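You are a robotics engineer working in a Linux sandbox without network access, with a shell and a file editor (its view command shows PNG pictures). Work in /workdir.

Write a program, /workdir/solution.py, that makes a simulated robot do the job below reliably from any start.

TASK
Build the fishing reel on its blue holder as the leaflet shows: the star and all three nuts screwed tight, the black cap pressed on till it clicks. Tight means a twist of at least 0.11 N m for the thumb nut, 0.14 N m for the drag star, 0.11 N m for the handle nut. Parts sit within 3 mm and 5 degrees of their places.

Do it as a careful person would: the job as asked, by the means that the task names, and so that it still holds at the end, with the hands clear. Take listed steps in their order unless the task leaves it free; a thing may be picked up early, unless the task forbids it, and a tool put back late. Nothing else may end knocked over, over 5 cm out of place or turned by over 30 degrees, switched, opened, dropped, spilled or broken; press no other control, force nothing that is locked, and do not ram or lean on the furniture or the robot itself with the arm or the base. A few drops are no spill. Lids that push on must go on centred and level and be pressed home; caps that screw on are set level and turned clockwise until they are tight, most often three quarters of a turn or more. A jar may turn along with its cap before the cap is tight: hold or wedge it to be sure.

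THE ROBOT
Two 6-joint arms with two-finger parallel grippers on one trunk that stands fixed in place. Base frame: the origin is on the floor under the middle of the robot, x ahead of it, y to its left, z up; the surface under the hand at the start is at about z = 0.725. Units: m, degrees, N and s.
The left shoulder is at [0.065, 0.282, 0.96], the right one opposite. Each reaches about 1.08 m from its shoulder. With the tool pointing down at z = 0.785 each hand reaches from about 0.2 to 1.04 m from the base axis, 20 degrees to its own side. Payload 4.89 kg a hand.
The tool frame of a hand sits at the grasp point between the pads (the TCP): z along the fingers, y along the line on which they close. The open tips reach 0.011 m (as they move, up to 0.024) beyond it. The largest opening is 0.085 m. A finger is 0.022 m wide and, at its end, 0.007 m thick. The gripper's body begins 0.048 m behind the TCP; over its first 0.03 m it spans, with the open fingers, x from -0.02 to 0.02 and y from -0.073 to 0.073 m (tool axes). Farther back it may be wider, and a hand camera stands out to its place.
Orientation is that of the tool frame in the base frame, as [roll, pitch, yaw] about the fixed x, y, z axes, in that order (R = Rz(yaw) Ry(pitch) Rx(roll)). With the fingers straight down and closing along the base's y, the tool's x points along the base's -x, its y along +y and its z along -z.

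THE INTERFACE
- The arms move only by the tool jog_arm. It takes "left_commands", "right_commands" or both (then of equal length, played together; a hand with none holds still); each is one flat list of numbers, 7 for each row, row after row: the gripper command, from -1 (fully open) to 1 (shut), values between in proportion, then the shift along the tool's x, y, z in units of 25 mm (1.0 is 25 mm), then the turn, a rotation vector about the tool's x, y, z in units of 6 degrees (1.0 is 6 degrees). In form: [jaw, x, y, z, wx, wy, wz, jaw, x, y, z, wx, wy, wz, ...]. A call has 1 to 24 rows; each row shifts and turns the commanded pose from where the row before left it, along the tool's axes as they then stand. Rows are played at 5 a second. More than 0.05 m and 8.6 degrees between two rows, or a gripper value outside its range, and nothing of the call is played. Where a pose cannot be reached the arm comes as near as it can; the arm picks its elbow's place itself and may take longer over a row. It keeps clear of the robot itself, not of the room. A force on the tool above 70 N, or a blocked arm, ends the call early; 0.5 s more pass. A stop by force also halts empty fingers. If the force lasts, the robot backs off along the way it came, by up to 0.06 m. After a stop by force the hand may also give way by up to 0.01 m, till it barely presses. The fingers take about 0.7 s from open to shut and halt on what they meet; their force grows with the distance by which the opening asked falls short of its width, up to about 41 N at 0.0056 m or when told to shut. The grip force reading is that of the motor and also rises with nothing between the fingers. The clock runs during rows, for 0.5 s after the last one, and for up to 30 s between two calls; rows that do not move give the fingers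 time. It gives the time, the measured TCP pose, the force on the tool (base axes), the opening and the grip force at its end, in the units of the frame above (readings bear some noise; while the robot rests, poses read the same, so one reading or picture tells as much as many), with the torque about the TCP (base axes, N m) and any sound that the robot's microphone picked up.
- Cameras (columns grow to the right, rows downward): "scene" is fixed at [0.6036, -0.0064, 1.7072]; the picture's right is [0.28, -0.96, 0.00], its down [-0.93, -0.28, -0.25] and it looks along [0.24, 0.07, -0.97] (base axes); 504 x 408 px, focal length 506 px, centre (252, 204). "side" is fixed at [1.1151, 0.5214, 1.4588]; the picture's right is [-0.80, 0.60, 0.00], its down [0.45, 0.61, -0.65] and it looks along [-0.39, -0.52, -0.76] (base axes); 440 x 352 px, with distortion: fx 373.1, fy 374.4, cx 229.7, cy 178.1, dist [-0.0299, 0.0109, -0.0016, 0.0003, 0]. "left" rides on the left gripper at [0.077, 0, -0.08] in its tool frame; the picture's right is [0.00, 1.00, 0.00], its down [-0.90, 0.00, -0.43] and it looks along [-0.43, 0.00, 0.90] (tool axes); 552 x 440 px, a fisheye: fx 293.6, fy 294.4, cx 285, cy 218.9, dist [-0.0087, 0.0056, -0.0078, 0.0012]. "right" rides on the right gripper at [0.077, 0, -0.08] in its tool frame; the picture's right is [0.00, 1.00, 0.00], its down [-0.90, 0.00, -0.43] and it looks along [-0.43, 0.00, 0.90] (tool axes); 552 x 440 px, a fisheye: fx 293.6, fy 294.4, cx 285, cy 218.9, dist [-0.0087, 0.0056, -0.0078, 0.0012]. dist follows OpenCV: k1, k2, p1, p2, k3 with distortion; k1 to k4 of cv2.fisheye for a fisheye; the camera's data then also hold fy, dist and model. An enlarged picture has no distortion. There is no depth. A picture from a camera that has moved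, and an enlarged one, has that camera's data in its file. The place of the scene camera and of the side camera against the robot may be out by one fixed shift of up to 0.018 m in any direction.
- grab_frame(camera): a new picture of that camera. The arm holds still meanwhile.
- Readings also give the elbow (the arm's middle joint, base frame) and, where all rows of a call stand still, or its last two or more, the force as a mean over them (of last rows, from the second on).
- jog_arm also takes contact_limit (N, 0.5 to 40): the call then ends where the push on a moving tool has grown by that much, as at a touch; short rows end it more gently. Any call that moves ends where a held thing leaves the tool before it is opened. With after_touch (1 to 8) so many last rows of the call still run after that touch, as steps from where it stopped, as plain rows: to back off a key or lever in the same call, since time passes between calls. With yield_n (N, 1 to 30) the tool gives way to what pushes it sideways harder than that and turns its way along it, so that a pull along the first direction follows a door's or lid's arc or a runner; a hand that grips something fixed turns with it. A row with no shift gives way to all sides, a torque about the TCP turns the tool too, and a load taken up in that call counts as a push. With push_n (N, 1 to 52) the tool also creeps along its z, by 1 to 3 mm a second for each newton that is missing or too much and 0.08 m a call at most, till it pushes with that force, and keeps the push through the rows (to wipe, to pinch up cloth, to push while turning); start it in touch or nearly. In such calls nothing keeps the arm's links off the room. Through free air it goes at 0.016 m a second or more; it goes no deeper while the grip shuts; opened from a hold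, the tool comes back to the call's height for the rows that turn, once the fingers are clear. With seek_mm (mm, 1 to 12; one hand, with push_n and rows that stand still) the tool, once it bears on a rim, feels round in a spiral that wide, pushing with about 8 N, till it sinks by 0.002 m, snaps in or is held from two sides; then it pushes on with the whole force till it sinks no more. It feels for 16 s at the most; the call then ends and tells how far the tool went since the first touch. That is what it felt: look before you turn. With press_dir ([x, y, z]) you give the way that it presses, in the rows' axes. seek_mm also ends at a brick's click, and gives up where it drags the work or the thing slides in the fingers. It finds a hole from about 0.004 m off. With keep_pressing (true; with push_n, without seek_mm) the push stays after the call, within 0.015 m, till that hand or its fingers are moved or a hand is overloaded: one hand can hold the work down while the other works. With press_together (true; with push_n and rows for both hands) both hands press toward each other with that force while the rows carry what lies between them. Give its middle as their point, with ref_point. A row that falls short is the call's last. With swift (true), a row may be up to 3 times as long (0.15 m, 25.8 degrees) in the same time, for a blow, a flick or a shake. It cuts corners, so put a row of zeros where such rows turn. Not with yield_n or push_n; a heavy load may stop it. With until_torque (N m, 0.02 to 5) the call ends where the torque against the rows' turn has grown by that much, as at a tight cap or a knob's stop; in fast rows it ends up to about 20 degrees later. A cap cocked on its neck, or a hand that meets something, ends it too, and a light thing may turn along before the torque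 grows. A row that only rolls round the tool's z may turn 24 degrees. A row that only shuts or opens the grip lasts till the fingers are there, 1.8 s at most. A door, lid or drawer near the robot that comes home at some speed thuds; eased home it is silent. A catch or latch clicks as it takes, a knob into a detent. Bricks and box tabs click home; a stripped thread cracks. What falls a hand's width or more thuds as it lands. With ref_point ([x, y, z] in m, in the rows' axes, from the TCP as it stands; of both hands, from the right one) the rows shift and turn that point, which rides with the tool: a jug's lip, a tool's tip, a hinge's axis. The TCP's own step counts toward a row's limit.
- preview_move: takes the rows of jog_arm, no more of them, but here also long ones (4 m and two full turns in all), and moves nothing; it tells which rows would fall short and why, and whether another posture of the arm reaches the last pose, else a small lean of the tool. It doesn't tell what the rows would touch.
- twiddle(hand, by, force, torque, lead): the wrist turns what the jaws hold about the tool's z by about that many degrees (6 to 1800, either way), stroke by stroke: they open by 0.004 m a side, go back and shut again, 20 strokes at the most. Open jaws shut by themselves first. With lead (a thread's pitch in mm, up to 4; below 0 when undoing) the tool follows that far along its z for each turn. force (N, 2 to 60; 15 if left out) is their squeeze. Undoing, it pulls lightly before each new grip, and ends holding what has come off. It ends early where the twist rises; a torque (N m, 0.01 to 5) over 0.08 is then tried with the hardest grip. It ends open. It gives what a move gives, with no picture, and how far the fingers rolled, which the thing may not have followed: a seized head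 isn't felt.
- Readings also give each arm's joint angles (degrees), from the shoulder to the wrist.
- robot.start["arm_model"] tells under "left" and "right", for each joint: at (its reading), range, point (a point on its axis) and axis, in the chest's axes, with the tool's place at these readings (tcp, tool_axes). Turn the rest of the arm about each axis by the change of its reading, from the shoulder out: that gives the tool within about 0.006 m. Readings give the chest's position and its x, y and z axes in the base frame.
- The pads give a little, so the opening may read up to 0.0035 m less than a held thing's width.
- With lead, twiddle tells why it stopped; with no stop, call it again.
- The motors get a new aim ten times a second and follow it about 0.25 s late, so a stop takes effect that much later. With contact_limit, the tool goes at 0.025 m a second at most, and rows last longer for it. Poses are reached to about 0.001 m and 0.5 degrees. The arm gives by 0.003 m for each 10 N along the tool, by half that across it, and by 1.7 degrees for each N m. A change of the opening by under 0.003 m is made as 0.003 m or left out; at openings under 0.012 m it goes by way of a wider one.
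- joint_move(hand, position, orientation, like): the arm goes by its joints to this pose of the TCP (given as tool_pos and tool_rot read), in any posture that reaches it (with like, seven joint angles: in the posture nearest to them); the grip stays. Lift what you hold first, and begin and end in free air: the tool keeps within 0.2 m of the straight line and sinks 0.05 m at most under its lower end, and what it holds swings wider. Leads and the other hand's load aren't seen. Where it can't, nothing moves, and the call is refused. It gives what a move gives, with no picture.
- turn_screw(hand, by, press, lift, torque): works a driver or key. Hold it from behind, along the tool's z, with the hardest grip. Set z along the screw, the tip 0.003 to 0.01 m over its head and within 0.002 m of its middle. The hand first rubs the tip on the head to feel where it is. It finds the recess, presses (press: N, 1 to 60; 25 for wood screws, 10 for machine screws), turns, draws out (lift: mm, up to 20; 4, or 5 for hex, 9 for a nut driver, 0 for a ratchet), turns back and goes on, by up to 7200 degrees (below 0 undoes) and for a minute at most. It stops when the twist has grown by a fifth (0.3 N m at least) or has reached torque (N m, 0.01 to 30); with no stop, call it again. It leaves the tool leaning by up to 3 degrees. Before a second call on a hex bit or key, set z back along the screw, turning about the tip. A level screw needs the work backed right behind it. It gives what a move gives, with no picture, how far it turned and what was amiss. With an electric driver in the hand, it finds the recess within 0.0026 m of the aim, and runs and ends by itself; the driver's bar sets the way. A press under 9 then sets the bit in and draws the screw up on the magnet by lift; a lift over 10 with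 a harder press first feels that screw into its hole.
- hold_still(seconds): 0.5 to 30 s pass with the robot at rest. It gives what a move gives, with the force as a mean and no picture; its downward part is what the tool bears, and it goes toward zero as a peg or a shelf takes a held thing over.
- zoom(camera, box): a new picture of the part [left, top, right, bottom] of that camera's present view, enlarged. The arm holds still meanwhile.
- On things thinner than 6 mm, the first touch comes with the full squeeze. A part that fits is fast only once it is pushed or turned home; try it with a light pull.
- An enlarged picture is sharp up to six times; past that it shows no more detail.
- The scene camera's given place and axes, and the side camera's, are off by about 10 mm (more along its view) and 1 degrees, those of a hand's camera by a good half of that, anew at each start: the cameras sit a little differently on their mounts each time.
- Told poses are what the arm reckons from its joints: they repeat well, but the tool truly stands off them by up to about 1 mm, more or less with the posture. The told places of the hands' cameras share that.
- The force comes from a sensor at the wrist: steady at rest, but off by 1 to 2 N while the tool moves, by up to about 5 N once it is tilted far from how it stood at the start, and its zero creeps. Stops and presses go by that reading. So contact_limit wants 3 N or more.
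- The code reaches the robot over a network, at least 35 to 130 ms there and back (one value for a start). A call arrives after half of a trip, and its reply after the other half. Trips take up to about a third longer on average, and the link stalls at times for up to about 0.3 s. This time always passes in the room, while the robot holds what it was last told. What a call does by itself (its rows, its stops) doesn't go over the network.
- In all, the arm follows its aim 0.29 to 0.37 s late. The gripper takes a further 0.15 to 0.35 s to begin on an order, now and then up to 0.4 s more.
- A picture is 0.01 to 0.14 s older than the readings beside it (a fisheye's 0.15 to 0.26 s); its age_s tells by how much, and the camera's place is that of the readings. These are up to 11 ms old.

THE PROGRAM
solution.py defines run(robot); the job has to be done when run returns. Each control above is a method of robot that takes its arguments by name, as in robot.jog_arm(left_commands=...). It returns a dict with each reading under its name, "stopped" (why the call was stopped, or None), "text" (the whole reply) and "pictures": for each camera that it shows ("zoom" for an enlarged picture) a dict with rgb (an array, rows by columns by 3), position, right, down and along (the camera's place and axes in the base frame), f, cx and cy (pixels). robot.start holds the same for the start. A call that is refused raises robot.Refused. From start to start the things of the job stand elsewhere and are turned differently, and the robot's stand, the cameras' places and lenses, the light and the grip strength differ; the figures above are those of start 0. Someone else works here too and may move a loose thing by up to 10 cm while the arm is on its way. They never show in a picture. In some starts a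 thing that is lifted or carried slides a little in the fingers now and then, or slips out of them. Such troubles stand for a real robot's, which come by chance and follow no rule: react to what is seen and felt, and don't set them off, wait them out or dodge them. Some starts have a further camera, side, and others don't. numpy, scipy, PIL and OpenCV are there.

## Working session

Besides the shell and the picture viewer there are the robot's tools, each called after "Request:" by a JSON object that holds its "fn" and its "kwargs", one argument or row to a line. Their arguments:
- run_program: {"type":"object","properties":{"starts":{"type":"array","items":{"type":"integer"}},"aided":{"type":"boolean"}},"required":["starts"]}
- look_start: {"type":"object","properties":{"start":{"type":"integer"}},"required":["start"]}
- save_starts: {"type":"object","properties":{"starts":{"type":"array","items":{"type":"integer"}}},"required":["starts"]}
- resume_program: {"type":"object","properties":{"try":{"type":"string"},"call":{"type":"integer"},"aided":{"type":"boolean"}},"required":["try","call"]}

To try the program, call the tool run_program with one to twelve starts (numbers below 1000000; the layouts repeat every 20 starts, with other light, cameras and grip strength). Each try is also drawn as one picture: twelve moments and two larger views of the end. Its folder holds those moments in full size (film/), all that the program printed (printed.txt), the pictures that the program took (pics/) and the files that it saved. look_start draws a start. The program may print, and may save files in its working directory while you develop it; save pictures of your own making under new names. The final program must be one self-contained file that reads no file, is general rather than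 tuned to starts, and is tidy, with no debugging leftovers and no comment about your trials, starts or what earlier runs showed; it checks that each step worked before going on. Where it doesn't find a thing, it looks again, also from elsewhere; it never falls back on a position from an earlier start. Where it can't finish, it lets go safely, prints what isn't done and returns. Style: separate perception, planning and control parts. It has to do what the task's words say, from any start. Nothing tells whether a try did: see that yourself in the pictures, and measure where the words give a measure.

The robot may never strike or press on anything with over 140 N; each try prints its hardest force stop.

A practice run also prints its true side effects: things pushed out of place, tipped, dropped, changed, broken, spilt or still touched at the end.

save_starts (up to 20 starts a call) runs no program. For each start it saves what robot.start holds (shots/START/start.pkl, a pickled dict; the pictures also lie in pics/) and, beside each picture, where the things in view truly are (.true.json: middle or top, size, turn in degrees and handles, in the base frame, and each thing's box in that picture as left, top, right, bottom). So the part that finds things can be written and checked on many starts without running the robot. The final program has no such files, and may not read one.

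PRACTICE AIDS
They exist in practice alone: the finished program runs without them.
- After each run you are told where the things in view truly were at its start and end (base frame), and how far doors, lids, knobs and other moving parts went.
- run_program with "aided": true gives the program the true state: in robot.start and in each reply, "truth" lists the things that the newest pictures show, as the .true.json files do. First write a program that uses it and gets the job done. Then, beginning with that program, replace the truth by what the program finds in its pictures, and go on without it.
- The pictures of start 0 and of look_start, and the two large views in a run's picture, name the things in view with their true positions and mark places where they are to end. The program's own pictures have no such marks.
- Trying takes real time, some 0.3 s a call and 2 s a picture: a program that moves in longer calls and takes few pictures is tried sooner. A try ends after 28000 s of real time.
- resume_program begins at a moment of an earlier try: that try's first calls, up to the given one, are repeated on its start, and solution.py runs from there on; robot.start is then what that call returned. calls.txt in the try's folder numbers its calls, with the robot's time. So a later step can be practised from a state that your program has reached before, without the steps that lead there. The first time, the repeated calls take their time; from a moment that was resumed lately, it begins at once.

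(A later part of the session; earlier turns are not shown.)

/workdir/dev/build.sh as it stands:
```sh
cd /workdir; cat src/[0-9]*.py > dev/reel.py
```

```bash
cd /workdir; sh dev/build.sh; sed -n 1,520p dev/reel.py
```

```text
"""Builds the fishing reel on its holder, in the order of the leaflet.

Lengths are millimetres, forces newtons and angles degrees; only the classes
Hand and Overhead deal in the robot's units.  The file runs from geometry and
the shapes of the parts through perception, planning and control to the job.
"""
import re
from contextlib import suppress
from dataclasses import dataclass, field, replace
from functools import cached_property, lru_cache
from itertools import islice, product, takewhile

import cv2
import numpy as np
from scipy.optimize import least_squares, linprog
from scipy.spatial import ConvexHull
from scipy.spatial.transform import Rotation

# ----------------------------------------------------------------------------
# Geometry
# ----------------------------------------------------------------------------

UP = np.array([0.0, 0.0, 1.0])


class Trouble(Exception):
    """A step did not work."""


def turn(axis, degrees):
    """Rotation matrix about an axis."""
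    axis = np.asarray(axis, float)
    return Rotation.from_rotvec(axis / np.linalg.norm(axis) * np.radians(degrees)).as_matrix()


def wrap(degrees, period=360.0):
    return (degrees + period / 2) % period - period / 2


def unit(v):
    return v / np.maximum(np.linalg.norm(v, axis=-1, keepdims=True), 1e-12)


class Pose:
    """A rigid placement: the columns of R are its axes, p is its origin."""

    def __init__(self, R=None, p=(0.0, 0.0, 0.0)):
        self.R = np.eye(3) if R is None else np.array(R, float)
        self.p = np.array(p, float)

    def __matmul__(self, other):
        return Pose(self.R @ other.R, self.R @ other.p + self.p)

    def __call__(self, points):
        return np.asarray(points, float) @ self.R.T + self.p

    def inverse(self):
        return Pose(self.R.T, -self.R.T @ self.p)

    def shifted(self, by):
        return Pose(self.R, self.p + np.asarray(by, float))

    def raised(self, by):
        return self.shifted((0.0, 0.0, by))

    def swung(self, centre, degrees, axis=UP):
        """This pose turned about a line through a point."""
        R = turn(axis, degrees)
        return Pose(R @ self.R, R @ (self.p - centre) + centre)

    def toward(self, other, share):
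        step = Rotation.from_matrix(self.R.T @ other.R).as_rotvec()
        return Pose(self.R @ Rotation.from_rotvec(share * step).as_matrix(), self.p + share * (other.p - self.p))

    @property
    def yaw(self):
        return np.degrees(np.arctan2(self.R[1, 0], self.R[0, 0]))

    @property
    def tilt(self):
        return np.degrees(np.arccos(np.clip(self.R[2, 2], -1, 1)))


def placed(x=0.0, y=0.0, z=0.0, yaw=0.0):
    return Pose(turn(UP, yaw), (x, y, z))


def tool_axes(heading, lean):
    """Fingers down and leaning by `lean` toward `heading`; the camera is on the other side."""
    return turn(UP, 180.0 + heading) @ turn((0, 1, 0), lean) @ turn((1, 0, 0), 180.0)


def angle_between(a, b):
    return np.degrees(Rotation.from_matrix(a.R.T @ b.R).magnitude())


def circle(radius, x=0.0, y=0.0):
    a = np.linspace(0, 2 * np.pi, 72, endpoint=False)
    return np.c_[x + radius * np.cos(a), y + radius * np.sin(a)]


def rectangle(x0, x1, y0, y1):
    return np.array([(x0, y0), (x1, y0), (x1, y1), (x0, y1)], float)


def hull(*outlines):
    points = np.concatenate(outlines)
    return points[ConvexHull(points).vertices]


def along_outline(outline, step):
    """Evenly spaced points of a closed outline, and its direction at each."""
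    sides = np.roll(outline, -1, 0) - outline
    lengths = np.linalg.norm(sides, axis=1)
    ends = np.cumsum(lengths)
    count = max(16, int(ends[-1] / step))
    at = (np.arange(count) + 0.5) * ends[-1] / count
    i = np.searchsorted(ends, at)
    directions = sides[i] / lengths[i, None]
    return outline[i] + directions * (at - ends[i] + lengths[i])[:, None], directions


def at_height(points, z):
    return np.c_[points, np.full(len(points), z)]


FACES = np.r_[at_height(circle(1.0)[::2], 0.0), [UP, -UP]]


@dataclass
class Block:
    """A convex prism; `shows` names those of its edges that can be relied on in a picture."""
    outline: np.ndarray
    low: float
    high: float
    shows: str = "top bottom sides"
    bevel: float = 0.0


class Shape:
    """A rigid thing made of blocks.  A hole is (x, y, radius, z of its mouth, 1 up or -1 down, bevel)."""

    def __init__(self, blocks, holes=()):
        self.blocks = blocks
        layers = [at_height(b.outline, z) for b in blocks for z in (b.low, b.high)]
        self.corners = np.concatenate(layers)
        self.middle = (self.corners.min(0) + self.corners.max(0)) / 2
        self.radius = np.linalg.norm(self.corners - self.middle, axis=1).max()
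        self.height = self.corners[:, 2].max()
        self.limits = [np.maximum(a @ FACES.T, b @ FACES.T).max(0) for a, b in zip(layers[::2], layers[1::2])]
        self.step = np.clip(self.radius / 14, 1.0, 2.0)
        rims = [(b.outline, z, up, 1, b.bevel) for b in blocks
                for name, z, up in (("top", b.high, 1), ("bottom", b.low, -1)) if name in b.shows]
        rims += [(circle(r, x, y)[::-1], z, up, 0, bevel) for x, y, r, z, up, bevel in holes]
        rows = [np.zeros((0, 8))]
        for outline, z, up, walled, bevel in rims:
            points, directions = along_outline(outline, self.step)
            inward = directions[:, ::-1] * (-1, 1)
            for inset, drop in {(bevel, 0.0), (0.0, bevel)}:
                rows.append(np.c_[at_height(points + inset * inward, z - up * drop), at_height(directions, 0.0),
                                  np.tile((up, walled), (len(points), 1))])
        self.rims = np.concatenate(rows)

    @cached_property
    def centre(self):
        """The centre of mass."""
        volumes = [ConvexHull(b.outline).volume * (b.high - b.low) for b in self.blocks]
        return np.average([(*b.outline.mean(0), (b.low + b.high) / 2) for b in self.blocks], 0, volumes)

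    @cached_property
    def skin(self):
        """Points all over the surface, closer together on small blocks."""
        points = []
        for b in self.blocks:
            centre = b.outline.mean(0)
            size = np.linalg.norm(b.outline - centre, axis=1).max()
            step = np.clip(size / 7, 3.0, 7.0)
            wall = np.r_[along_outline(b.outline, step)[0], b.outline[::1 + len(b.outline) // 12]]
            points += [at_height(wall, z) for z in np.linspace(b.low, b.high, 2 + int((b.high - b.low) / step))]
            for share in np.arange(1, size / step) * step / size:
                face = along_outline(centre + share * (b.outline - centre), step)[0]
                points += [at_height(face, b.low), at_height(face, b.high)]
        return np.concatenate(points)

    def edges(self, eye):
        """Points and directions of the edges that face an eye, all in the shape's own frame."""
        points, directions, up, walled = self.rims[:, :3], self.rims[:, 3:6], self.rims[:, 6], self.rims[:, 7]
        sight = eye - points
        seen = (sight[:, 2] * up > 0) | (walled * np.sum(np.cross(directions, UP) * sight, 1) > 0)
        points, directions = [points[seen]], [directions[seen]]
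        for b in self.blocks:
            if "sides" in b.shows:
                sides, sight = np.roll(b.outline, -1, 0) - b.outline, eye[:2] - b.outline
                facing = sides[:, 1] * sight[:, 0] > sides[:, 0] * sight[:, 1]
                heights = np.arange(b.low + 1.0, b.high - 0.9, self.step * 1.5)
                for corner in b.outline[facing != np.roll(facing, 1)]:
                    points.append(np.c_[np.tile(corner, (len(heights), 1)), heights])
                    directions.append(np.tile(UP, (len(heights), 1)))
        return np.concatenate(points), np.concatenate(directions)

    def reach_of_rays(self, starts, ends, grown):
        """How far along each ray (0 to 1) the shape, grown by a margin, is last left; -1 if it is missed."""
        far = np.full(len(starts), -1.0)
        rays = ends - starts
        nearest = np.clip(np.sum((self.middle - starts) * rays, 1) / np.sum(rays * rays, 1), 0, 1)
        close = np.linalg.norm(starts + nearest[:, None] * rays - self.middle, axis=1) < self.radius + 2 * abs(grown)
        if close.any():
            offset, slope = starts[close] @ FACES.T - grown, rays[close] @ FACES.T
            slope[np.abs(slope) < 1e-9] = 1e-9
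            for limits in self.limits:
                t = (limits - offset) / slope
                enter, leave = np.where(slope < 0, t, 0).max(1), np.where(slope > 0, t, 1).min(1)
                far[close] = np.maximum(far[close], np.where(enter < leave, leave, -1))
        return far


@dataclass(eq=False)
class Body:
    """A shape somewhere in the base frame."""
    shape: Shape
    pose: Pose

    def at(self, pose):
        return Body(self.shape, pose)

    @property
    def middle(self):
        return self.pose(self.shape.middle)

    @property
    def corners(self):
        return self.pose(self.shape.corners)

    @cached_property
    def relief(self):
        """The corner of a millimetre grid under the body, and the body's heights on that grid, with a margin."""
        low, high = np.floor(self.corners.min(0) - 3), np.ceil(self.corners.max(0) + 3)
        x, y = np.mgrid[low[0]:high[0], low[1]:high[1]]
        cells, inverse = np.c_[x.ravel(), y.ravel()], self.pose.inverse()
        far = self.shape.reach_of_rays(inverse(at_height(cells, low[2])), inverse(at_height(cells, high[2])), 1.2)
        return low[:2].astype(int), np.where(far < 0, 0, low[2] + far * (high[2] - low[2])).reshape(x.shape)

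    def hides(self, points, eye, grown):
        inverse = self.pose.inverse()
        return self.shape.reach_of_rays(inverse(points), inverse(eye), grown) > 0

    def share_inside(self, others, depth):
        """How much of the surface lies deep in other bodies."""
        points = self.pose(self.shape.skin[::1 + len(self.shape.skin) // 200])
        return sum(other.hides(points, points + 0.01, -depth).mean() for other in others)


def disc(radius):
    return cv2.getStructuringElement(cv2.MORPH_ELLIPSE, (2 * radius + 1,) * 2)


class Relief:
    """The height of everything on the table, on a millimetre grid."""
    ORIGIN, SIZE = np.array([200, -750]), (1100, 1500)

    def __init__(self, heights):
        self.heights, self.wider = heights, {}

    def with_bodies(self, bodies):
        heights = self.heights.copy()
        for body in bodies:
            corner, patch = body.relief
            i, j = corner - self.ORIGIN
            window = heights[i:i + patch.shape[0], j:j + patch.shape[1]]
            np.maximum(window, patch, out=window)
        return Relief(heights)

    def widened(self, by):
        if by not in self.wider:
            self.wider[by] = Relief(cv2.dilate(self.heights, disc(by)))
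        return self.wider[by]

    def without_margin(self):
        return Relief(cv2.erode(self.heights, disc(1)))

    def without_posts(self):
        return Relief(cv2.morphologyEx(self.heights, cv2.MORPH_OPEN, disc(7)))

    def under(self, points):
        cells = np.clip(np.rint(points[..., :2] - self.ORIGIN), 0, np.subtract(self.heights.shape, 1)).astype(int)
        return self.heights[cells[..., 0], cells[..., 1]]

    def gap(self, points):
        """How far points could sink before one of them touches."""
        return float(np.min(points[:, 2] - self.under(points)))


def dropped(body, ground, bias=(0.0, 0.0, 0.0)):
    """A body let down on a relief and tipped until it rests; `bias` shifts its centre of mass."""
    for _ in range(12):
        centre, points = body.pose(body.shape.centre) + bias, body.pose(body.shape.skin)
        x, y, _ = (points - centre).T
        rise, *tip = linprog([1, 0, 0], np.c_[-np.ones_like(x), -y, x], points[:, 2] - ground.under(points),
                             bounds=[(None, None), (-0.1, 0.1), (-0.1, 0.1)]).x
        if np.hypot(*tip) < 0.004:
            break
        body = body.at(body.pose.swung(centre, np.degrees(np.hypot(*tip)), (*tip, 0.0)).raised(rise))
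    return body.at(body.pose.raised(-ground.gap(body.pose(body.shape.skin))))


# ----------------------------------------------------------------------------
# The robot's hand and the reel.  A part's frame has its origin in the middle
# of its foot, z up, and its axes along the holder's when it is fitted.
# ----------------------------------------------------------------------------

TABLE_Z = 725.0
BOARD_Z = 737.0
CENTRE = (0.0, 0.0)
DRIVE = (0.0, -24.0)
STUDS = ((-33.4, 5.9), (33.4, 5.9))
PILLARS = ((-20.0, -28.6), (20.0, -28.6))
LOBED = hull(circle(40.0), circle(23.0, *DRIVE))


def rod(radius, low, high, at=CENTRE, shows="top bottom sides", bevel=0.0):
    return Block(circle(radius, *at), low, high, shows, bevel)


def bore(radius, height, bevel, at=CENTRE):
    """The two mouths of a hole that goes right through."""
    return [(*at, radius, height, 1, bevel), (*at, radius, 0.0, -1, bevel)]


def ring(radius, height, bevel, bore_radius, bore_bevel):
    return Shape([rod(radius, 0.0, height, bevel=bevel)], bore(bore_radius, height, bore_bevel))


def star_point(degrees):
    outline = np.array([(8.0, -4.2), (22.6, -2.1), (25.0, 0.0), (22.6, 2.1), (8.0, 4.2)])
    return Block(outline @ turn(UP, degrees)[:2, :2].T, 0.2, 8.6, "top bottom")


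HOLDER = Shape(
    [Block(rectangle(-50, 50, -50, 50), 0.0, 9.3, "top"), rod(39.8, 10.0, 23.8, shows="top"),
     rod(40.4, 21.0, 21.8, shows="top"), rod(2.5, 24.0, 103.0, shows="top sides"), rod(1.3, 103.0, 105.0, shows=""),
     Block(rectangle(36, 48, -24, 36), 40.0, 62.0, "")]
    + [rod(3.5, 10.0, 10.5, (x, y), "top") for x in (-42, 42) for y in (-42, 42)]
    + [rod(3.5, 24.0, 72.0, at, "top sides") for at in PILLARS]
    + [block for at in STUDS for block in (rod(4.0, 24.0, 72.0, at, "top sides"), rod(2.5, 72.0, 113.0, at, "sides"),
                                           rod(1.3, 113.0, 116.0, at, ""))])

BOARD = Shape([Block(rectangle(-160, 120, -325, 325), -12.0, 0.0, "top")])
NEST = Shape([Block(rectangle(52, 62, -30, 30) @ turn(UP, a)[:2, :2], 0.0, 8.0, "top") for a in range(0, 360, 90)])
PEG = Shape([rod(3.5, 0.0, 9.0)])

SHAPES = {
    "spool": Shape([rod(28.0, 0.0, 3.0, bevel=0.5), rod(26.0, 3.0, 43.0, shows="sides"),
                    rod(28.0, 43.0, 46.0, bevel=0.5), rod(8.0, 46.0, 56.0, shows="top sides", bevel=0.5)],
                   bore(2.8, 56.0, 0.5)),
    "plate": Shape([Block(LOBED, 0.0, 4.0), rod(4.75, 4.0, 61.0, DRIVE), rod(2.5, 61.0, 78.0, DRIVE, "sides")],
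                   bore(8.4, 4.0, 0.0) + bore(2.9, 4.0, 0.0, STUDS[0]) + bore(2.9, 4.0, 0.0, STUDS[1])),
    "ratchet": ring(12.8, 7.0, 0.0, 5.4, 0.8),
    "pinion": ring(6.3, 15.0, 0.0, 2.9, 0.7),
    "gear": ring(16.7, 10.0, 0.0, 5.4, 0.8),
    "carbon washer": ring(15.0, 1.8, 0.0, 5.4, 0.0),
    "steel washer": ring(15.0, 1.8, 0.4, 5.4, 0.4),
    "sleeve": ring(8.0, 20.5, 0.4, 5.3, 0.6),
    "cover": Shape([Block(LOBED, 0.0, 30.0), rod(9.0, 30.0, 41.0, shows="top sides", bevel=0.4),
                    Block(hull(circle(37.7), circle(20.7, *DRIVE)), 0.0, 0.5, "bottom")],
                   [(0, 0, 3.3, 41.0, 1, 0.4), (*DRIVE, 8.8, 30.0, 1, 0.0)]
                   + [(*at, 2.9, 30.0, 1, 0.0) for at in STUDS]),
    "thumb nut": ring(7.9, 13.0, 0.4, 2.9, 0.4),
    "cap": Shape([rod(11.9, 0.0, 13.5, bevel=0.6)], [(0, 0, 9.2, 0.0, -1, 1.0)]),
    "star": Shape([rod(10.1, 0.0, 9.3, shows="top bottom", bevel=0.4)] + [star_point(a) for a in range(30, 390, 60)],
                  bore(5.3, 9.3, 0.5)),
    "crank": Shape([rod(9.0, 0.0, 8.4, bevel=0.4), Block(rectangle(-6, 6, -45, 45), 0.0, 3.0, "top bottom")]
                   + [block for y in (-42, 42)
                      for block in (rod(9.0, 6.5, 24.4, (0, y)), rod(6.0, 24.4, 27.6, (0, y), "top"))],
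                   bore(2.9, 8.4, 0.4)),
    "handle nut": Shape([rod(7.95, 0.0, 13.7), rod(6.0, 13.7, 15.7, shows="top")], [(0, 0, 2.9, 0.0, -1, 0.0)]),
}

CAMERA_MOUNT = Pose(turn((0, 1, 0), -25.45) @ turn(UP, 90.0), (77.0, 0.0, -80.0))
SIDEWAYS = Pose([[0, 0, 1], [1, 0, 0], [0, 1, 0]])


def tip_depth(opening):
    """How far the finger tips reach past the grasp point."""
    return np.sqrt(57.1 ** 2 - (opening / 2 - 5) ** 2) - 32.46


@lru_cache(maxsize=None)
def hand_shape(opening):
    """The gripper as profiles in the tool's y and z, drawn out along its x."""
    y, z, knee = opening / 2, tip_depth(opening), 62 + 0.13 * opening
    finger = [(rectangle(y, y + 7.5, z - 37.5, z), 11),
              ([(y + 7, z - 40), (y + 14, z - 40), (y + 14, z - 10), (y + 11, z - 7), (y + 7, z - 7)], 7.5),
              ([(y, z - 55), (y + 33, z - 57), (y + 33, z - 46), (y + 19, z - 36), (y, z - 37)], 14),
              ([(max(y, 7), z - 42), (y + 14, z - 42), (y + 14, z - 55), (max(y, 7), z - 55), (7, -70), (22, -78)], 20),
              ([(y + 20, z - 50), (y + 33, z - 50), (knee, -68), (knee, -90), (knee - 25, -90)], 10)]
    blocks = [Block(hull(np.multiply(profile, (side, 1))), -half, half) for profile, half in finger for side in (1, -1)]
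    palm = [((-22, 22, -70, -48), -20, 20), ((-44, 44, -105, -66), -20, 20), ((-38, 38, -150, -95), -38, 38),
            ((-48, 48, -290, -150), -48, 48), ((-19, 19, -125, -77), -54, -20), ((-18, 18, -112, -74), 59, 98)]
    return Shape(blocks + [Block(rectangle(*box), low, high) for box, low, high in palm])


def fingers_in_view(tool, opening):
    return Body(Shape(hand_shape(round(opening)).blocks[:10]), tool @ SIDEWAYS)


@dataclass(frozen=True)
class Site:
    """Where a part is held: across a wall from `low` to `top`, at any heading or at the given ones.

    Coming from above, the finger tips go down to the height `tips`.
    """
    width: float
    low: float
    top: float
    tips: float = 0.0
    at: tuple = CENTRE
    headings: tuple = tuple(range(-180, 180, 5))
    cost: float = 0.0
    frame: Pose = Pose()


SITES = {
    "spool": [Site(55.0, 0.0, 46.0, 30.0)],
    "plate": [Site(9.5, 14.0, 61.0, 36.0, DRIVE)],
    "ratchet": [Site(25.6, 0.0, 7.0, -2.5)],
    "pinion": [Site(12.8, 0.0, 15.0, 2.5)],
    "gear": [Site(33.6, 0.0, 10.0)],
    "carbon washer": [Site(30.0, 0.0, 1.8, -5.0)],
    "steel washer": [Site(30.0, 0.0, 1.8, -5.0)],
    "sleeve": [Site(16.0, 0.0, 20.5, 5.0)],
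    "cover": [Site(18.0, 30.0, 41.0, 31.8)],
    "thumb nut": [Site(15.8, 0.0, 13.0, 2.5)],
    "cap": [Site(24.0, 0.0, 13.5, 6.0)],
    "star": [Site(50.0, 0.0, 8.6, headings=tuple(range(-180, 180, 60)))],
    "crank": [Site(18.0, 0.0, 8.0, 0.8, headings=(*range(-100, -79, 5), *range(80, 101, 5)))]
             + [Site(18.0, 6.5, 24.4, 10.0, (0.0, y), cost=1.0) for y in (-42.0, 42.0)],
    "handle nut": [Site(16.0, 0.0, 13.7, 2.5)],
}
TURNING_SITES = {kind: replace(SITES[kind][0], tips=tips)
                 for kind, tips in (("thumb nut", 6.5), ("star", 2.0), ("handle nut", 6.0))}
# Further sites for a part that has fallen over: the cover's body, the plate's faces, and the ends of a round part.
SPARE_SITES = {
    "cover": [Site(80.0, 0.0, 30.0, headings=(45, 90, 135, 225, 270, 315), cost=1.0)],
    "plate": [Site(4.0, 16.0, 40.0, headings=(0, 180), cost=1.0,
                   frame=placed(z=2.0, yaw=yaw) @ Pose(turn((1, 0, 0), -90)))
              for yaw in range(-135, 136, 45)],
    **{kind: [Site(SHAPES[kind].height, -7.0, 7.0, headings=(0, 180), cost=1.0,
                   frame=SIDEWAYS.raised(SHAPES[kind].height / 2))]
       for kind in ("spool", "ratchet", "pinion", "gear", "sleeve", "thumb nut", "cap", "handle nut")},
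}

# The turn about its axis after which a part looks the same; the others are round.
PERIODS = {"plate": 360.0, "cover": 360.0, "crank": 180.0, "star": 60.0}
# The parts that are the same either way up.
REVERSIBLE = {"ratchet", "pinion", "gear", "carbon washer", "steel washer", "sleeve", "thumb nut", "star"}


@dataclass(frozen=True)
class Step:
    """One part of the leaflet: its place on the holder, and the part whose shaft takes it.

    `entry` is the height of its foot where the close fit begins.  A part with a `twist` (N m) is
    screwed at least that tight and one with a `push` (N) is pressed on; until then it rests `proud` of its seat.
    """
    kind: str
    at: tuple
    seat: float
    entry: float
    onto: str
    proud: float = 0.0
    twist: float = 0.0
    push: float = 0.0

    @property
    def drop(self):
        """How far the part may slide down its shaft by itself."""
        return min(10.0, self.entry - self.seat - 5.0)


LEAFLET = [
    Step("spool", CENTRE, 24.0, 105.0, "holder"),
    Step("plate", CENTRE, 72.0, 116.0, "holder"),
    Step("ratchet", DRIVE, 76.0, 135.0, "plate"),
    Step("pinion", CENTRE, 80.0, 105.0, "holder"),
    Step("gear", DRIVE, 83.0, 135.0, "plate"),
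    Step("carbon washer", DRIVE, 93.0, 135.0, "plate"),
    Step("steel washer", DRIVE, 94.8, 135.0, "plate"),
    Step("carbon washer", DRIVE, 96.6, 135.0, "plate"),
    Step("steel washer", DRIVE, 98.4, 135.0, "plate"),
    Step("sleeve", DRIVE, 100.2, 135.0, "plate"),
    Step("cover", CENTRE, 76.0, 95.0, "plate"),
    Step("thumb nut", STUDS[0], 106.0, 116.0, "holder", 5.0, twist=0.11),
    Step("thumb nut", STUDS[1], 106.0, 116.0, "holder", 5.0, twist=0.11),
    Step("cap", CENTRE, 106.0, 117.0, "cover", 2.0, push=55.0),
    Step("star", DRIVE, 122.0, 135.0, "plate", 4.5, twist=0.14),
    Step("crank", DRIVE, 131.7, 151.0, "plate"),
    Step("handle nut", DRIVE, 141.0, 151.0, "plate", 4.5, twist=0.11),
]

# How high the board's pegs hold some of the parts.
PERCHES = {"plate": 10.0, "ratchet": 5.0, "gear": 5.0, "carbon washer": 8.0, "steel washer": 8.0, "star": 4.0}

# Logarithms of red over green, of blue over green and of green, each against the board's wood.
PAINTS = {
    "wood": (0.0, 0.0, 0.0), "table": (-0.35, 0.21, 0.0), "grey": (-0.15, 0.35, -0.1), "black": (-0.15, 0.35, -1.0),
    "brass": (0.05, -0.45, -0.3), "gleam": (-0.17, -0.08, 0.45), "braid": (-0.35, -0.9, 0.0), "red": (0.8, 0.35, -1.3),
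    "blue": (-0.7, 1.0, -0.9),
}
STEEL = {"grey": 1.0, "black": 0.6}
DARK = {"black": 1.0, "grey": 0.6}
BRASS = {"brass": 1.0, "gleam": 1.0, "braid": 0.6}
COLOURS = {
    "spool": {**BRASS, "braid": 1.0}, "plate": {**STEEL, "brass": 0.6}, "ratchet": DARK, "pinion": BRASS,
    "gear": BRASS, "carbon washer": DARK, "steel washer": STEEL, "sleeve": STEEL, "cover": {"red": 1.0},
    "thumb nut": STEEL, "cap": DARK, "star": BRASS, "crank": {"grey": 1.0, "black": 1.0},
    "handle nut": {"blue": 1.0, "black": 0.3},
}


# ----------------------------------------------------------------------------
```

```bash
cd /workdir/dev; timeout 550 python3 t_fake.py 6 2>&1 | tail -30
```

```text
6 calls 841 sim 1195 contact 111 cpu 74 fitted 17 {}
```

```bash
cd /workdir; sed -n 520,1120p dev/reel.py
```

```text
# ----------------------------------------------------------------------------
# Perception
# ----------------------------------------------------------------------------

FAINT_EDGE = 3.0     # grey levels per pixel at which an edge counts half


def sample(image, points):
    points = np.asarray(points, np.float32)
    flat = points.reshape(len(points), -1, 2)
    values = cv2.remap(image, flat[..., 0], flat[..., 1], cv2.INTER_LINEAR)
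    return values.reshape(points.shape[:-1] + image.shape[2:])


class View:
    """A picture without distortion, the camera that took it, and what of the hand is in the way."""

    def __init__(self, rgb, f, centre, camera, hand=(), valid=None):
        self.rgb, self.f, self.centre, self.camera, self.hand = rgb, f, np.array(centre, float), camera, list(hand)
        self.valid = np.ones(rgb.shape[:2], np.uint8) if valid is None else valid
        self.valid = cv2.erode(self.valid, np.ones((7, 7)), borderValue=0)
        self.grains = {}

    @cached_property
    def gradients(self):
        smooth = cv2.GaussianBlur(self.rgb.astype(np.float32), (0, 0), 0.8)
        return [cv2.Sobel(smooth, -1, dx, 1 - dx, scale=1 / 8) * self.valid[..., None] for dx in (1, 0)]

    def grain(self, blur):
        """The direction of the edge near each pixel as a vector of twice its angle, 1 long if it is clear."""
        blur = round(blur)
        if blur not in self.grains:
            gx, gy = self.gradients
            xx, yy, xy = (gx * gx).mean(2), (gy * gy).mean(2), (gx * gy).mean(2)
            grain = np.dstack([xx - yy, 2 * xy]) / (xx + yy + (1.5 * FAINT_EDGE) ** 2)[..., None]
            self.grains[blur] = cv2.GaussianBlur(grain, (0, 0), blur) * np.hypot(1, blur / 2) if blur else grain
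        return self.grains[blur]

    def project(self, points):
        local = self.camera.inverse()(points)
        return self.centre + self.f * local[..., :2] / np.maximum(local[..., 2:], 1.0)

    def scale(self, point):
        """Pixels per millimetre at a point."""
        return self.f / max((point - self.camera.p) @ self.camera.R[:, 2], 1.0)

    def on_level(self, pixels, z):
        """Where the rays through pixels meet a level plane."""
        rays = at_height((np.atleast_2d(pixels) - self.centre) / self.f, 1.0) @ self.camera.R.T
        return self.camera.p + rays * ((z - self.camera.p[2]) / rays[:, 2:])

    def laid_on(self, other):
        """This picture as another camera in the same place has it, and the pixels that it fills there."""
        mine, theirs = (np.array([(v.f, 0, v.centre[0]), (0, v.f, v.centre[1]), (0, 0, 1)]) @ v.camera.R.T
                        for v in (self, other))
        rgb, valid = (cv2.warpPerspective(image, theirs @ np.linalg.inv(mine), other.valid.shape[::-1])
                      for image in (self.rgb, self.valid * 255))
        return rgb, valid == 255

    def shows(self, points, others=()):
        """Which points are in the picture and not hidden."""
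        seen = sample(self.valid, self.project(points)) > 0
        for bodies, grown in ((others, -0.3), (self.hand, 0.6)):
            for body in bodies:
                if seen.any():
                    seen[seen] = ~body.hides(points[seen], self.camera.p, grown)
        return seen


class Contour:
    """The edges of a body that one view should show."""

    def __init__(self, view, body, others):
        points, directions = body.shape.edges(body.pose.inverse()(view.camera.p))
        seen = view.shows(body.pose(points), [body, *others])
        self.view, self.points = view, points[seen]
        self.share = seen.mean()
        self.scale = view.scale(body.middle)
        world = body.pose(self.points)
        self.pixels = view.project(world)
        tangents = unit(view.project(world + 0.1 * directions[seen] @ body.pose.R.T) - self.pixels)
        self.normals = np.c_[-tangents[:, 1], tangents[:, 0]]

    def find_edges(self, reach):
        """Offsets (mm) and strengths of the picture's edges on a line across each point."""
        steps = np.arange(-reach * self.scale - 1, reach * self.scale + 1, 0.5)
        n = self.normals[:, None]
        lines = self.pixels[:, None] + steps[:, None] * n
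        gx, gy = (sum(sample(g, lines + k * n[..., ::-1] * (1, -1)) for k in (-1.5, 0, 1.5)) / 3
                  for g in self.view.gradients)
        across, lengthwise = gx * n[..., :1] + gy * n[..., 1:], gx * n[..., 1:] - gy * n[..., :1]
        g = np.sqrt(np.maximum((across ** 2 - lengthwise ** 2).mean(2), 0))
        before, here, after = g[:, :-2], g[:, 1:-1], g[:, 2:]
        peak = (here > before) & (here >= after)
        fraction = np.where(peak, (after - before) / np.maximum(2 * (2 * here - before - after), 1e-6), 0)
        offsets = (steps[1:-1] + 0.5 * fraction) / self.scale
        return offsets, peak * here ** 2 / (here ** 2 + FAINT_EDGE ** 2)

    def slopes(self, body):
        """How each point moves across its edge (mm) as the body shifts (mm) and turns about its middle (degrees)."""
        world = body.pose(self.points)
        moved = [self.view.project(world + 0.1 * axis) - self.pixels for axis in np.eye(3)]
        shift = np.stack([np.sum(m * self.normals, 1) for m in moved], 1) / (0.1 * self.scale)
        return np.c_[shift, np.radians(np.cross(world - body.middle, shift))]


def contours(views, body, others):
    found = [Contour(view, body, others) for view in views]
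    return [c for c in found if len(c.points) >= 12]


def nudged(body, by):
    """The body shifted by by[:3] and turned by the rotation vector by[3:] about its middle."""
    R = Rotation.from_rotvec(by[3:], degrees=True).as_matrix()
    return body.at(Pose(R @ body.pose.R, R @ (body.pose.p - body.middle) + body.middle + by[:3]))


def grid(*spans, step=1.0):
    axes = [np.arange(-(s // step), s // step + 1) * step for s in spans]
    return np.stack(np.meshgrid(*axes, indexing="ij"), -1).reshape(-1, len(spans))


def search(views, body, others, spans, step=1.0, lenient=False):
    """Shifts a body by up to `spans` along x, y and z, to where its edges lie best on those of the pictures.

    A lenient search holds nothing against an edge that the picture's edges cross.
    """
    shifts = grid(*spans, step=step)
    total, weight = np.zeros(len(shifts)), 1e-9
    for c in contours(views, body, others):
        view, pick = c.view, slice(None, None, 1 + len(c.points) // 110)
        local = np.float32(view.camera.inverse()(body.pose(c.points[pick])))
        nx, ny = np.float32(c.normals[pick].T)
        grain = view.grain(0.35 * step * c.scale)
        for first in range(0, len(shifts), 8000):
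            moved = local + np.float32(shifts[first:first + 8000] @ view.camera.R)[:, None]
            found = sample(grain, view.centre + view.f * moved[..., :2] / moved[..., 2:])
            agreement = found[..., 0] * (nx * nx - ny * ny) + found[..., 1] * (2 * nx * ny)
            if lenient:
                agreement = np.sqrt(np.clip(agreement, 0, 1))
            total[first:first + 8000] += c.share * agreement.mean(1)
        weight += c.share
    best = np.argmax(total)
    return total[best] / weight, body.at(body.pose.shifted(shifts[best]))


def refine(views, body, others, doubt, expected=None, slack=0.9):
    """Fits a body's pose to the edges near it.

    `doubt` holds how far each of the six freedoms may be from `expected`.  Returns the
    share of the body's edges that the pictures confirm, and the fitted body.
    """
    expected, stiffness = expected or body, 1 / np.square(doubt)
    support = 0.0
    for blur in (slack, slack / 2, 0.22):
        found = contours(views, body, others)
        if not found:
            return 0.0, body
        terms = [(c, c.slopes(body), *c.find_edges(3 * blur + 0.3)) for c in found]
        astray = np.r_[body.middle - expected.middle,
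                       Rotation.from_matrix(body.pose.R @ expected.pose.R.T).as_rotvec(degrees=True)]
        by = np.zeros(6)
        for _ in range(6):
            normal, pull, matches = np.diag(stiffness), -stiffness * astray, []
            for c, slopes, offsets, strengths in terms:
                misses = offsets - (slopes @ by)[:, None]
                weights = strengths * np.exp(-0.5 * misses ** 2 / (blur ** 2 + (0.5 / c.scale) ** 2))
                matches.append(np.max(strengths * np.exp(-0.5 * misses ** 2 / (0.3 ** 2 + (0.7 / c.scale) ** 2)), 1))
                weights *= strengths ** 4
                weights *= 40 * min(c.scale, 5) / np.sqrt(60 * len(slopes)) / (weights.sum(1, keepdims=True) + 0.1)
                normal += slopes.T @ (slopes * weights.sum(1)[:, None])
                pull += slopes.T @ (weights * offsets).sum(1)
            by = np.linalg.solve(normal, pull)
            support = np.concatenate(matches).mean()
        body = nudged(body, by)
    return support, body


RESTING = (2.0, 2.0, 0.8, 0.25, 0.25, 3.0)     # doubts about a part that stands where it is expected
LEANING = (4.0, 4.0, 4.0, 8.0, 8.0, 8.0)


def track(views, body, others, doubt, spans):
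    """Fits a body near where it is expected; farther off or tilted only where that fits clearly better."""
    near = refine(views, body, others, doubt)
    found = search(views, body, others, spans, step=max(0.5, np.prod(np.add(spans, 0.5)) ** (1 / 3) / 9))[1]
    level = refine(views, found, others, doubt)
    askew = refine(views, found, others, (*np.multiply(doubt[:3], 2), 4.0, 4.0, 5.0), slack=1.5)
    return max((near, 0.0), (level, 0.04), (askew, 0.09), key=lambda fit: fit[0][0] - fit[1])[0]


def fit_mount(sightings, holder):
    """The camera's mount and the holder's pose, from pairs of a tool pose and the holder's pose in the camera."""
    marks = np.array([(x, y, 15.0) for x in (-42, 42) for y in (-42, 42)] + [(*at, 100.0) for at in STUDS])

    def unpack(x):
        mount = CAMERA_MOUNT @ Pose(Rotation.from_rotvec(x[3:6], degrees=True).as_matrix(), x[:3])
        return mount, nudged(holder, x[6:]).pose

    def misses(x):
        mount, pose = unpack(x)
        found = [x / (8, 8, 10, 1, 1, 1, 20, 20, 20, 0.15, 0.15, 5), [(pose.p[2] - BOARD_Z) / 0.7]]
        for tool, seen in sightings:
            rays, miss = unit(seen(marks)), ((tool @ mount).inverse() @ pose)(marks) - seen(marks)
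            found.append((miss - 0.8 * rays * np.sum(miss * rays, 1, keepdims=True)).ravel() / 0.3)
        return np.concatenate(found)

    best = least_squares(misses, np.zeros(12), loss="soft_l1")
    return *unpack(best.x), 0.3 * np.sqrt(np.mean(best.fun[13:] ** 2))


@lru_cache(maxsize=None)
def ways_to_lie(kind):
    """The poses in which a part rests on a level top, each at one heading."""
    shape, level = SHAPES[kind], Relief(np.zeros((1, 1)))
    rolls = np.arange(0, PERIODS.get(kind, 1), 45.0)
    tipped = [turn((1, 0, 0), 178.0)] + [turn((1, 0, 0), 88.0) @ turn(UP, roll) for roll in rolls]
    over, *lying = (dropped(Body(shape, Pose(R)), level).pose for R in tipped)
    lowest = min(pose(shape.centre)[2] for pose in lying)
    lying = [pose for pose in lying if pose(shape.centre)[2] < lowest + 0.5]
    return [Pose(), *lying] if kind in REVERSIBLE else [Pose(), *lying, over]


def at_all_headings(kind, poses):
    """Poses of a part, each turned about the upright in small steps."""
    step = np.clip(220 / SHAPES[kind].radius, 5.0, 15.0)
    return [placed(yaw=yaw) @ pose for pose in poses
            for yaw in np.arange(0, PERIODS.get(kind, 1) if abs(pose.R[2, 2]) > 0.998 else 360, step)]


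def all_ways_up(kind):
    """Orientations of a part, so that any other is near to one of them."""
    twists = np.arange(0, PERIODS.get(kind, 1), max(15, PERIODS.get(kind, 1) / 12))
    return [Pose(Rotation.from_euler("ZYZ", (heading, tilt, twist), degrees=True).as_matrix())
            for tilt in range(0, 91 if kind in REVERSIBLE else 181, 18)
            for heading in np.arange(0, 360, 360 / max(1, round(20 * np.sin(np.radians(tilt))))) for twist in twists]


def turned_by(kind, a, b):
    """The angle between two poses of a part, as far as it can be seen."""
    return angle_between(a, b) if kind in PERIODS else (a.inverse() @ b).tilt


def narrow_down(views, kind, bodies, others, spans, step):
    """The few likeliest of many guesses, moved in ever finer steps; those that may not rise stay level."""
    for count, angle in ((20, 9.0), (12, 4.5), (8, 0.0)):
        kept, fits = [], [search(views, body, [], spans, step, lenient=True) for body in bodies]
        for _, body in sorted(fits, key=lambda fit: -fit[0]):
            if (len(kept) < count and all(turned_by(kind, body.pose, other.pose) > 11 for other in kept)
                    and body.share_inside(others, step) < 0.05):
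                kept.append(body)
        bodies = kept + [nudged(body, np.r_[0, 0, 0, sign * angle * axis])
                         for body in kept for axis in (body.pose.R.T if spans[2] else [UP]) for sign in (1, -1)]
        step = max(step / 2, 0.6)
        spans = 2.1 * step * np.sign(spans)
    return kept


def fit_anyhow(views, kind, foot, others, span):
    """Fits a part that lies any way up, within a span around a point of what bears it."""
    shape = SHAPES[kind]
    step = shape.radius / 9 + 0.2

    def guesses(poses, rise):
        bodies = (Body(shape, pose) for pose in poses)
        bodies = (body.at(body.pose.shifted(foot - (*body.middle[:2], body.corners[:, 2].min()))) for body in bodies)
        return narrow_down(views, kind, bodies, others, (span, span, rise), step)

    def judged(body, doubt, bonus=0.0):
        for slack in (0.7 + shape.radius / 15, 0.9):
            support, body = refine(views, body, others, doubt, slack=slack)
        support *= body.share_inside(others, 1.5) < 0.05
        return (support + bonus - 0.3) * sum(len(c.points) for c in contours(views, body, others)), support, body

    def best(fits):
        return max(fits, key=lambda fit: fit[0], default=(-np.inf, 0.0, Body(shape, placed(*foot))))

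    fit = best(judged(body, LEANING) for body in guesses(all_ways_up(kind), 5.1 * step))
    for size in (1.0, 0.5, 1.0):
        moves = size * np.kron(np.diag([min(step, 4.0), 20.0]), fit[2].pose.R.T)
        fit = best([fit] + [judged(nudged(fit[2], by), LEANING) for by in np.r_[moves, -moves]])
    resting = [search(views, body, others, (1.0, 1.0, 1.5), 0.5, lenient=True)[1]
               for body in guesses(at_all_headings(kind, ways_to_lie(kind)), 0.0)]
    return best([fit] + [judged(body, (3, 3, 0.8, 0.4, 0.4, 8), 0.05) for body in resting])[1:]


def top_view(view, image, corner, size, step=1.0):
    """An image of a view as laid on the level of a pose; rows run along the pose's x and columns along its y."""
    cells = np.float32(rectangle(0, 100, 0, 100))
    pixels = np.float32(view.project(corner(at_height(step * cells, 0.0))))
    return cv2.warpPerspective(image, cv2.getPerspectiveTransform(pixels, cells[:, ::-1].copy()), size[::-1])


def find_holder(view, around, span):
    """The holder's rough place: a red disc in a blue square."""
< truncated lines 296-334 >
...ll(np.int32(np.clip(view.project(corners), -9999, 9999)))
            cv2.fillConvexPoly(mask, outline, 1)
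            if margin:
                cv2.polylines(mask, [outline], True, 1, min(200, 1 + int(2 * margin * view.scale(body.middle))))
    return mask > 0


class Survey:
    """Searches one view of the table, by colour first and then by edges."""

    def __init__(self, view, board):
        self.view, self.board = view, board
        self.scale = view.f / np.linalg.norm(view.camera.p - view.on_level(view.centre, BOARD_Z))
        self.tones = np.log(cv2.GaussianBlur(np.float32(view.rgb), (0, 0), 1.0) + 6)
        wood = silhouette(view, [board]) & ~silhouette(view, view.hand) & (view.valid > 0)
        r, g, b = np.moveaxis(self.tones - np.median(self.tones[wood], 0), -1, 0)
        self.paint, least = np.zeros_like(view.valid), np.full_like(g, np.inf)
        for number, (u, v, w) in enumerate(PAINTS.values()):
            miss = (r - g - u) ** 2 + (b - g - v) ** 2 + 0.09 * (g - w) ** 2
            self.paint[miss < least], least = number, np.minimum(miss, least)
        self.plain = (self.paint < 2) & (least < 0.04) & (view.valid > 0)

    def tint(self, shares):
        """How much each pixel looks like a mix of paints."""
        return np.float32([shares.get(name, 0.0) for name in PAINTS])[self.paint] * self.view.valid

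    def clutter(self, bodies):
        """The cells of a relief that other things take up around the board, or that are out of sight."""
        free = self.plain | silhouette(self.view, [self.board, *bodies], 2.0)
        taken = 1 - top_view(self.view, np.uint8(free), placed(*Relief.ORIGIN, TABLE_Z), Relief.SIZE)
        for operation, size in ((cv2.MORPH_OPEN, 5), (cv2.MORPH_CLOSE, 9), (cv2.MORPH_OPEN, 17)):
            taken = cv2.morphologyEx(taken, operation, np.ones((size, size)))
        return taken > 0

    def pegs(self, bodies):
        """Small things that stand on the board."""
        free = silhouette(self.view, [self.board]) & ~silhouette(self.view, bodies, 1.0) & (self.view.valid > 0)
        free = cv2.erode(np.float32(free), np.ones((5, 5)))
        warmth = free * (self.tones @ np.float32([2, -1, -1]))
        fine, coarse = (cv2.GaussianBlur(warmth, (0, 0), blur) / (cv2.GaussianBlur(free, (0, 0), blur) + 1e-3)
                        for blur in (1.1 * self.scale, 5.0 * self.scale))
        contrast = (fine - coarse) * cv2.erode(free, np.ones((3, 3)))
        peaks = (contrast == cv2.dilate(contrast, np.ones((int(9 * self.scale),) * 2))) & (contrast > 0.15)
        tops = self.view.on_level(np.argwhere(peaks)[:, ::-1], BOARD_Z + 6)
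        return [Body(PEG, placed(*top[:2], BOARD_Z)) for top in tops]

    def large_things(self):
        """The pixels of whatever is wider than any part."""
        shrink = 0.25 / self.scale
        taken = cv2.resize(np.uint8(~self.plain), None, fx=shrink, fy=shrink, interpolation=cv2.INTER_AREA)
        taken = cv2.morphologyEx(taken, cv2.MORPH_CLOSE, disc(1))
        taken = cv2.dilate(cv2.erode(taken, disc(13), borderValue=1), disc(14))
        return cv2.resize(taken, self.plain.shape[::-1], interpolation=cv2.INTER_NEAREST) > 0

    def changes(self, earlier):
        """The pixels that are not as in an earlier view from the same place."""
        rgb, known = earlier.laid_on(self.view)
        difference = self.tones - np.log(cv2.GaussianBlur(np.float32(rgb), (0, 0), 1.0) + 6)
        changed = np.uint8((np.abs(difference - np.median(difference[known], 0)).max(2) > 0.18) | ~known)
        return cv2.morphologyEx(changed, cv2.MORPH_OPEN, disc(2)) > 0

    def spots(self, tint, kind, count):
        """The pixels at which patches of a colour and of about a part's size stand out most."""
        shrink = min(1.0, 12 / (np.ptp(SHAPES[kind].corners[:, 1]) * self.scale))
        small = cv2.resize(tint, None, fx=shrink, fy=shrink, interpolation=cv2.INTER_AREA)
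        score = cv2.GaussianBlur(small, (0, 0), 3.5) - 1.5 * cv2.GaussianBlur(small, (0, 0), 8.0)
        peaks = np.argwhere((score == cv2.dilate(score, np.ones((7, 7)))) & (score > 0.015))
        return (peaks[np.argsort(-score[tuple(peaks.T)])[:count], ::-1] + 0.5) / shrink - 0.5

    def likeness(self, body, tint, covered):
        """How well a body's outline holds a patch of its colour, with nothing but board and table around it."""
        seen = ~covered & (self.view.valid > 0)
        inside, rim, around = (silhouette(self.view, [body], margin) & seen for margin in (0, 1, 4))
        around &= ~rim
        return tint[inside].sum() / (inside.sum() + 40) - 0.6 * (~self.plain[around]).sum() / (around.sum() + 40)

    def fit_at(self, kind, pixel, ground, others):
        """The fits of a standing part around a pixel."""
        shape, view, fits = SHAPES[kind], self.view, []
        perch = PERCHES.get(kind, 0.0)
        level = min(BOARD_Z, ground.under(view.on_level(pixel, BOARD_Z + shape.centre[2]))[0])
        span, step = 0.9 * shape.radius, max(0.8, shape.radius / 18)
        for pose in at_all_headings(kind, [Pose()]):
            centre = pose(shape.centre)
            body = Body(shape, pose.shifted(view.on_level(pixel, level + centre[2])[0] - centre))
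            fits.append(search([view], body, others, (span, span, 0), step))
        for _, body in sorted(fits, key=lambda fit: -fit[0])[:3]:
            lying = [body] + [dropped(body, ground, bias) for bias in 4 * FACES[:36:9]]
            for i, body in enumerate(lying):
                if all(angle_between(body.pose, other.pose) > 2 for other in lying[:i]):
                    if body.pose.tilt < 1 and body.pose.p[2] > BOARD_Z - 1:
                        body = body.at(body.pose.raised(perch))
                    body = search([view], body, others, (7, 7, 0), 0.8)[1]
                    yield refine([view], body, others, (3, 3, 0.2, 0.3, 0.3, 5), slack=1.5)

    def find(self, kinds, ground, others):
        """Standing parts of the given kinds, one for each entry where it is seen."""
        missing, found = list(kinds), []
        aside = self.large_things()
        for least in (0.45, 0.36, 0.28):
            known = others + [part.body for part in found]
            covered, fits = silhouette(self.view, known + self.view.hand, 0.8), []
            for kind in set(missing):
                tint = self.tint(COLOURS[kind]) * ~covered
                for pixel in self.spots(tint * ~aside, kind, 8 if SHAPES[kind].radius < 20 else 5):
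                    near = [b for b in known if np.linalg.norm(self.view.project(b.middle) - pixel) < 140 * self.scale]
                    for support, body in self.fit_at(kind, pixel, ground, near):
                        score = support * self.likeness(body, tint, covered) - 0.04 * (body.pose.tilt > 30)
                        fits.append((score, kind, body))
            for score, kind, body in sorted(fits, key=lambda fit: -fit[0]):
                if score > least and kind in missing:
                    outline = silhouette(self.view, [body])
                    taken = silhouette(self.view, [part.body for part in found], 0.8)
                    if taken[outline].mean() < 0.6 and covered[outline].mean() < 0.85:
                        missing.remove(kind)
                        found.append(Part(kind, body))
        return found


@dataclass(eq=False)
class Part:
    """A thing of the job; `shunned` holds tool poses in which taking it has failed."""
    kind: str
    body: Body
    shunned: list = field(default_factory=list)

    @property
    def perched(self):
        """Whether it lies as if on one of the board's pegs."""
        return self.kind in PERCHES and self.body.pose.tilt < 3 and 2 < self.body.pose.p[2] - BOARD_Z < 12


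class Bench:
    """What is known about the table: the board, the holder, and the loose and the fitted parts."""

    def __init__(self, pose):
        self.board, self.nest = Body(BOARD, pose), Body(NEST, pose)
        self.holder = Part("holder", Body(HOLDER, pose))
        self.loose, self.fitted, self.pegs = [], [], []
        self.backdrop = None
        self.lay_ground(np.zeros(Relief.SIZE, bool))

    def lay_ground(self, clutter):
        """The table with the board, low clutter beside that, and the leaflet leaning back behind it."""
        corner = Relief.ORIGIN - self.board.pose.p[:2]
        x, y = np.ix_(*(first + np.arange(count) for first, count in zip(corner, Relief.SIZE)))
        (near, right, _), (far, left, _) = BOARD.corners.min(0), BOARD.corners.max(0)
        beside = (y < right) | (y > left)
        leaflet = np.uint8(clutter & (x > far) & (np.abs(y) < left + 30))
        behind = cv2.dilate(leaflet, np.ones((1, 41))).cumsum(0, np.float32)
        heights = TABLE_Z + np.minimum(14 + 1.5 * behind, 260) * (behind > 0)
        heights[clutter & beside & (heights < TABLE_Z + 60)] = TABLE_Z + 60
        heights[(x > near) & (x < far) & ~beside] = BOARD_Z
        self.ground = Relief(heights).with_bodies([self.nest])

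    @property
    def reel(self):
        return [self.holder, *self.fitted]

    def bodies(self, without=None):
        return [part.body for part in self.reel + self.loose if part is not without]

    def relief(self, without=None):
        """The heights of all that is known, or of all but one part."""
        return self.ground.with_bodies(self.bodies(without) + self.pegs)

    def missing(self):
        """The kinds of the parts that are neither fitted nor known to lie somewhere."""
        kinds = [step.kind for step in LEAFLET[len(self.fitted):]]
        for part in self.loose:
            kinds.remove(part.kind)
        return kinds

    def add(self, part):
        """Takes in a loose part, with the peg that it is perched on; what seemed pegs in its place were not."""
        self.loose.append(part)
        self.pegs = [peg for peg in self.pegs if not part.body.hides(peg.pose.p[None], peg.pose.p + 200 * UP, 3.0)[0]]
        if part.perched:
            self.pegs.append(Body(PEG, placed(*part.body.pose.p[:2], BOARD_Z)))

    def survey(self, view):
        """Finds everything around the holder in a view of the whole board."""
        survey = Survey(view, self.board)
        found = survey.find(self.missing(), self.ground, self.bodies() + [self.nest])
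        known = self.bodies() + [part.body for part in found]
        self.lay_ground(survey.clutter(known))
        self.pegs = survey.pegs(known + [self.nest])
        for part in found:
            self.add(part)
        bare = view.valid * ~silhouette(view, [part.body for part in self.loose], 2.0)
        self.backdrop = View(view.rgb, view.f, view.centre, view.camera, valid=bare)

    def bears(self, part):
        """Whether a loose part rests on something, neither floating nor sunk."""
        skin = part.body.pose(part.body.shape.skin)
        sunk = self.ground.under(part.body.corners) - part.body.corners[:, 2]
        return (part.perched or self.relief(part).widened(3).gap(skin) < 5.0) and np.mean(sunk > 4.0) < 0.4

    def forget_strays(self, survey):
        """Keeps only those loose parts that a view shows where they were."""
        for part in list(self.loose):
            others = self.bodies(part)
            support, body = refine([survey.view], part.body, others, (1.0, 1.0, 0.2, 0.3, 0.3, 2.0))
            if support * survey.likeness(body, survey.tint(COLOURS[part.kind]), silhouette(survey.view, others)) < 0.15:
                self.loose.remove(part)

    def unexplained(self, survey):
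        """The pixels that are neither of a known thing nor of a large one."""
        return ~survey.large_things() & ~silhouette(survey.view, self.bodies() + [self.nest], 2.0)

    def suspects(self, kind, survey, worth_a_look):
        """Points of the table, the board or the reel on which something of a part's colour lies."""
        view, relief, tint = survey.view, self.relief().without_posts(), survey.tint(COLOURS[kind])
        alike = [part.body for part in self.fitted + self.loose if COLOURS[part.kind].keys() & COLOURS[kind].keys()]
        for pixel in survey.spots(tint * worth_a_look * ~silhouette(view, alike + view.hand, 1.5), kind, 5):
            ray = np.concatenate([view.on_level(pixel, z) for z in np.arange(BOARD_Z + 170, TABLE_Z, -2.0)])
            x, y, _ = point = ray[np.argmax(ray[:, 2] - relief.under(ray) < 2 + 0.6 * SHAPES[kind].radius)]
            if self.ground.under(point) < BOARD_Z + 20:
                yield np.array([x, y, relief.under(point)])

    def around(self, point, without):
        """The bodies that may hide a part near a point, or that it cannot be inside."""
        near = [body for body in self.bodies(without) if np.linalg.norm((body.middle - point)[:2]) < 150]
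        return near + [self.nest, self.board.at(self.board.pose.raised(-2.0))]

    def relief_before(self, part):
        """The relief that a part's neighbours and the reel will have by its step."""
        last = max(number for number, step in enumerate(LEAFLET) if step.kind == part.kind)
        built = [Body(SHAPES[step.kind], self.holder.body.pose @ placed(*step.at, step.seat))
                 for step in LEAFLET[:last]]
        return self.relief(part).with_bodies(built)

    def move_reel(self, holder_pose):
        change = holder_pose @ self.holder.body.pose.inverse()
        for part in self.reel:
            part.body = part.body.at(change @ part.body.pose)

    def base_of(self, step):
        return next((part for part in self.reel if part.kind == step.onto), self.holder)

    def seat(self, step):
        """Where a step's part belongs."""
        base = self.base_of(step)
        level = next((s.seat for s in LEAFLET if s.kind == base.kind), 0.0)
        x, y, _ = base.body.pose((*step.at, step.seat - level))
        return placed(x, y, BOARD_Z + step.seat, base.body.pose.yaw)

    def in_place(self, part, step):
        """Whether a part sits on its shaft, as low as it gets by itself."""
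        pose, seat = part.body.pose, self.seat(step)
        astray = wrap(pose.yaw - seat.yaw, 1e-3 if step.twist else PERIODS.get(part.kind, 1e-3))
        return (np.linalg.norm((pose.p - seat.p)[:2]) < 3.5 and -3.5 < pose.p[2] - seat.p[2] < step.proud + 2.5
                and pose.tilt < 5.0 and abs(astray) < 3.5)

    def measure_reel(self, views, step):
        """Corrects the poses of the holder and of the part that takes a step's; returns the support of the fit."""
        base, doubt = self.base_of(step), (1.5, 1.5, 0.7, 0.1, 0.1, 1.0)
        support, holder = track(views, self.holder.body, self.bodies(self.holder), doubt, (5, 5, 0))
        self.move_reel(holder.pose)
        if base is not self.holder:
            base.body = refine(views, base.body, self.bodies(base), (0.5, 0.5, 0.3, 0.15, 0.15, 0.5))[1]
        return support


# ----------------------------------------------------------------------------
# Planning
# ----------------------------------------------------------------------------
```

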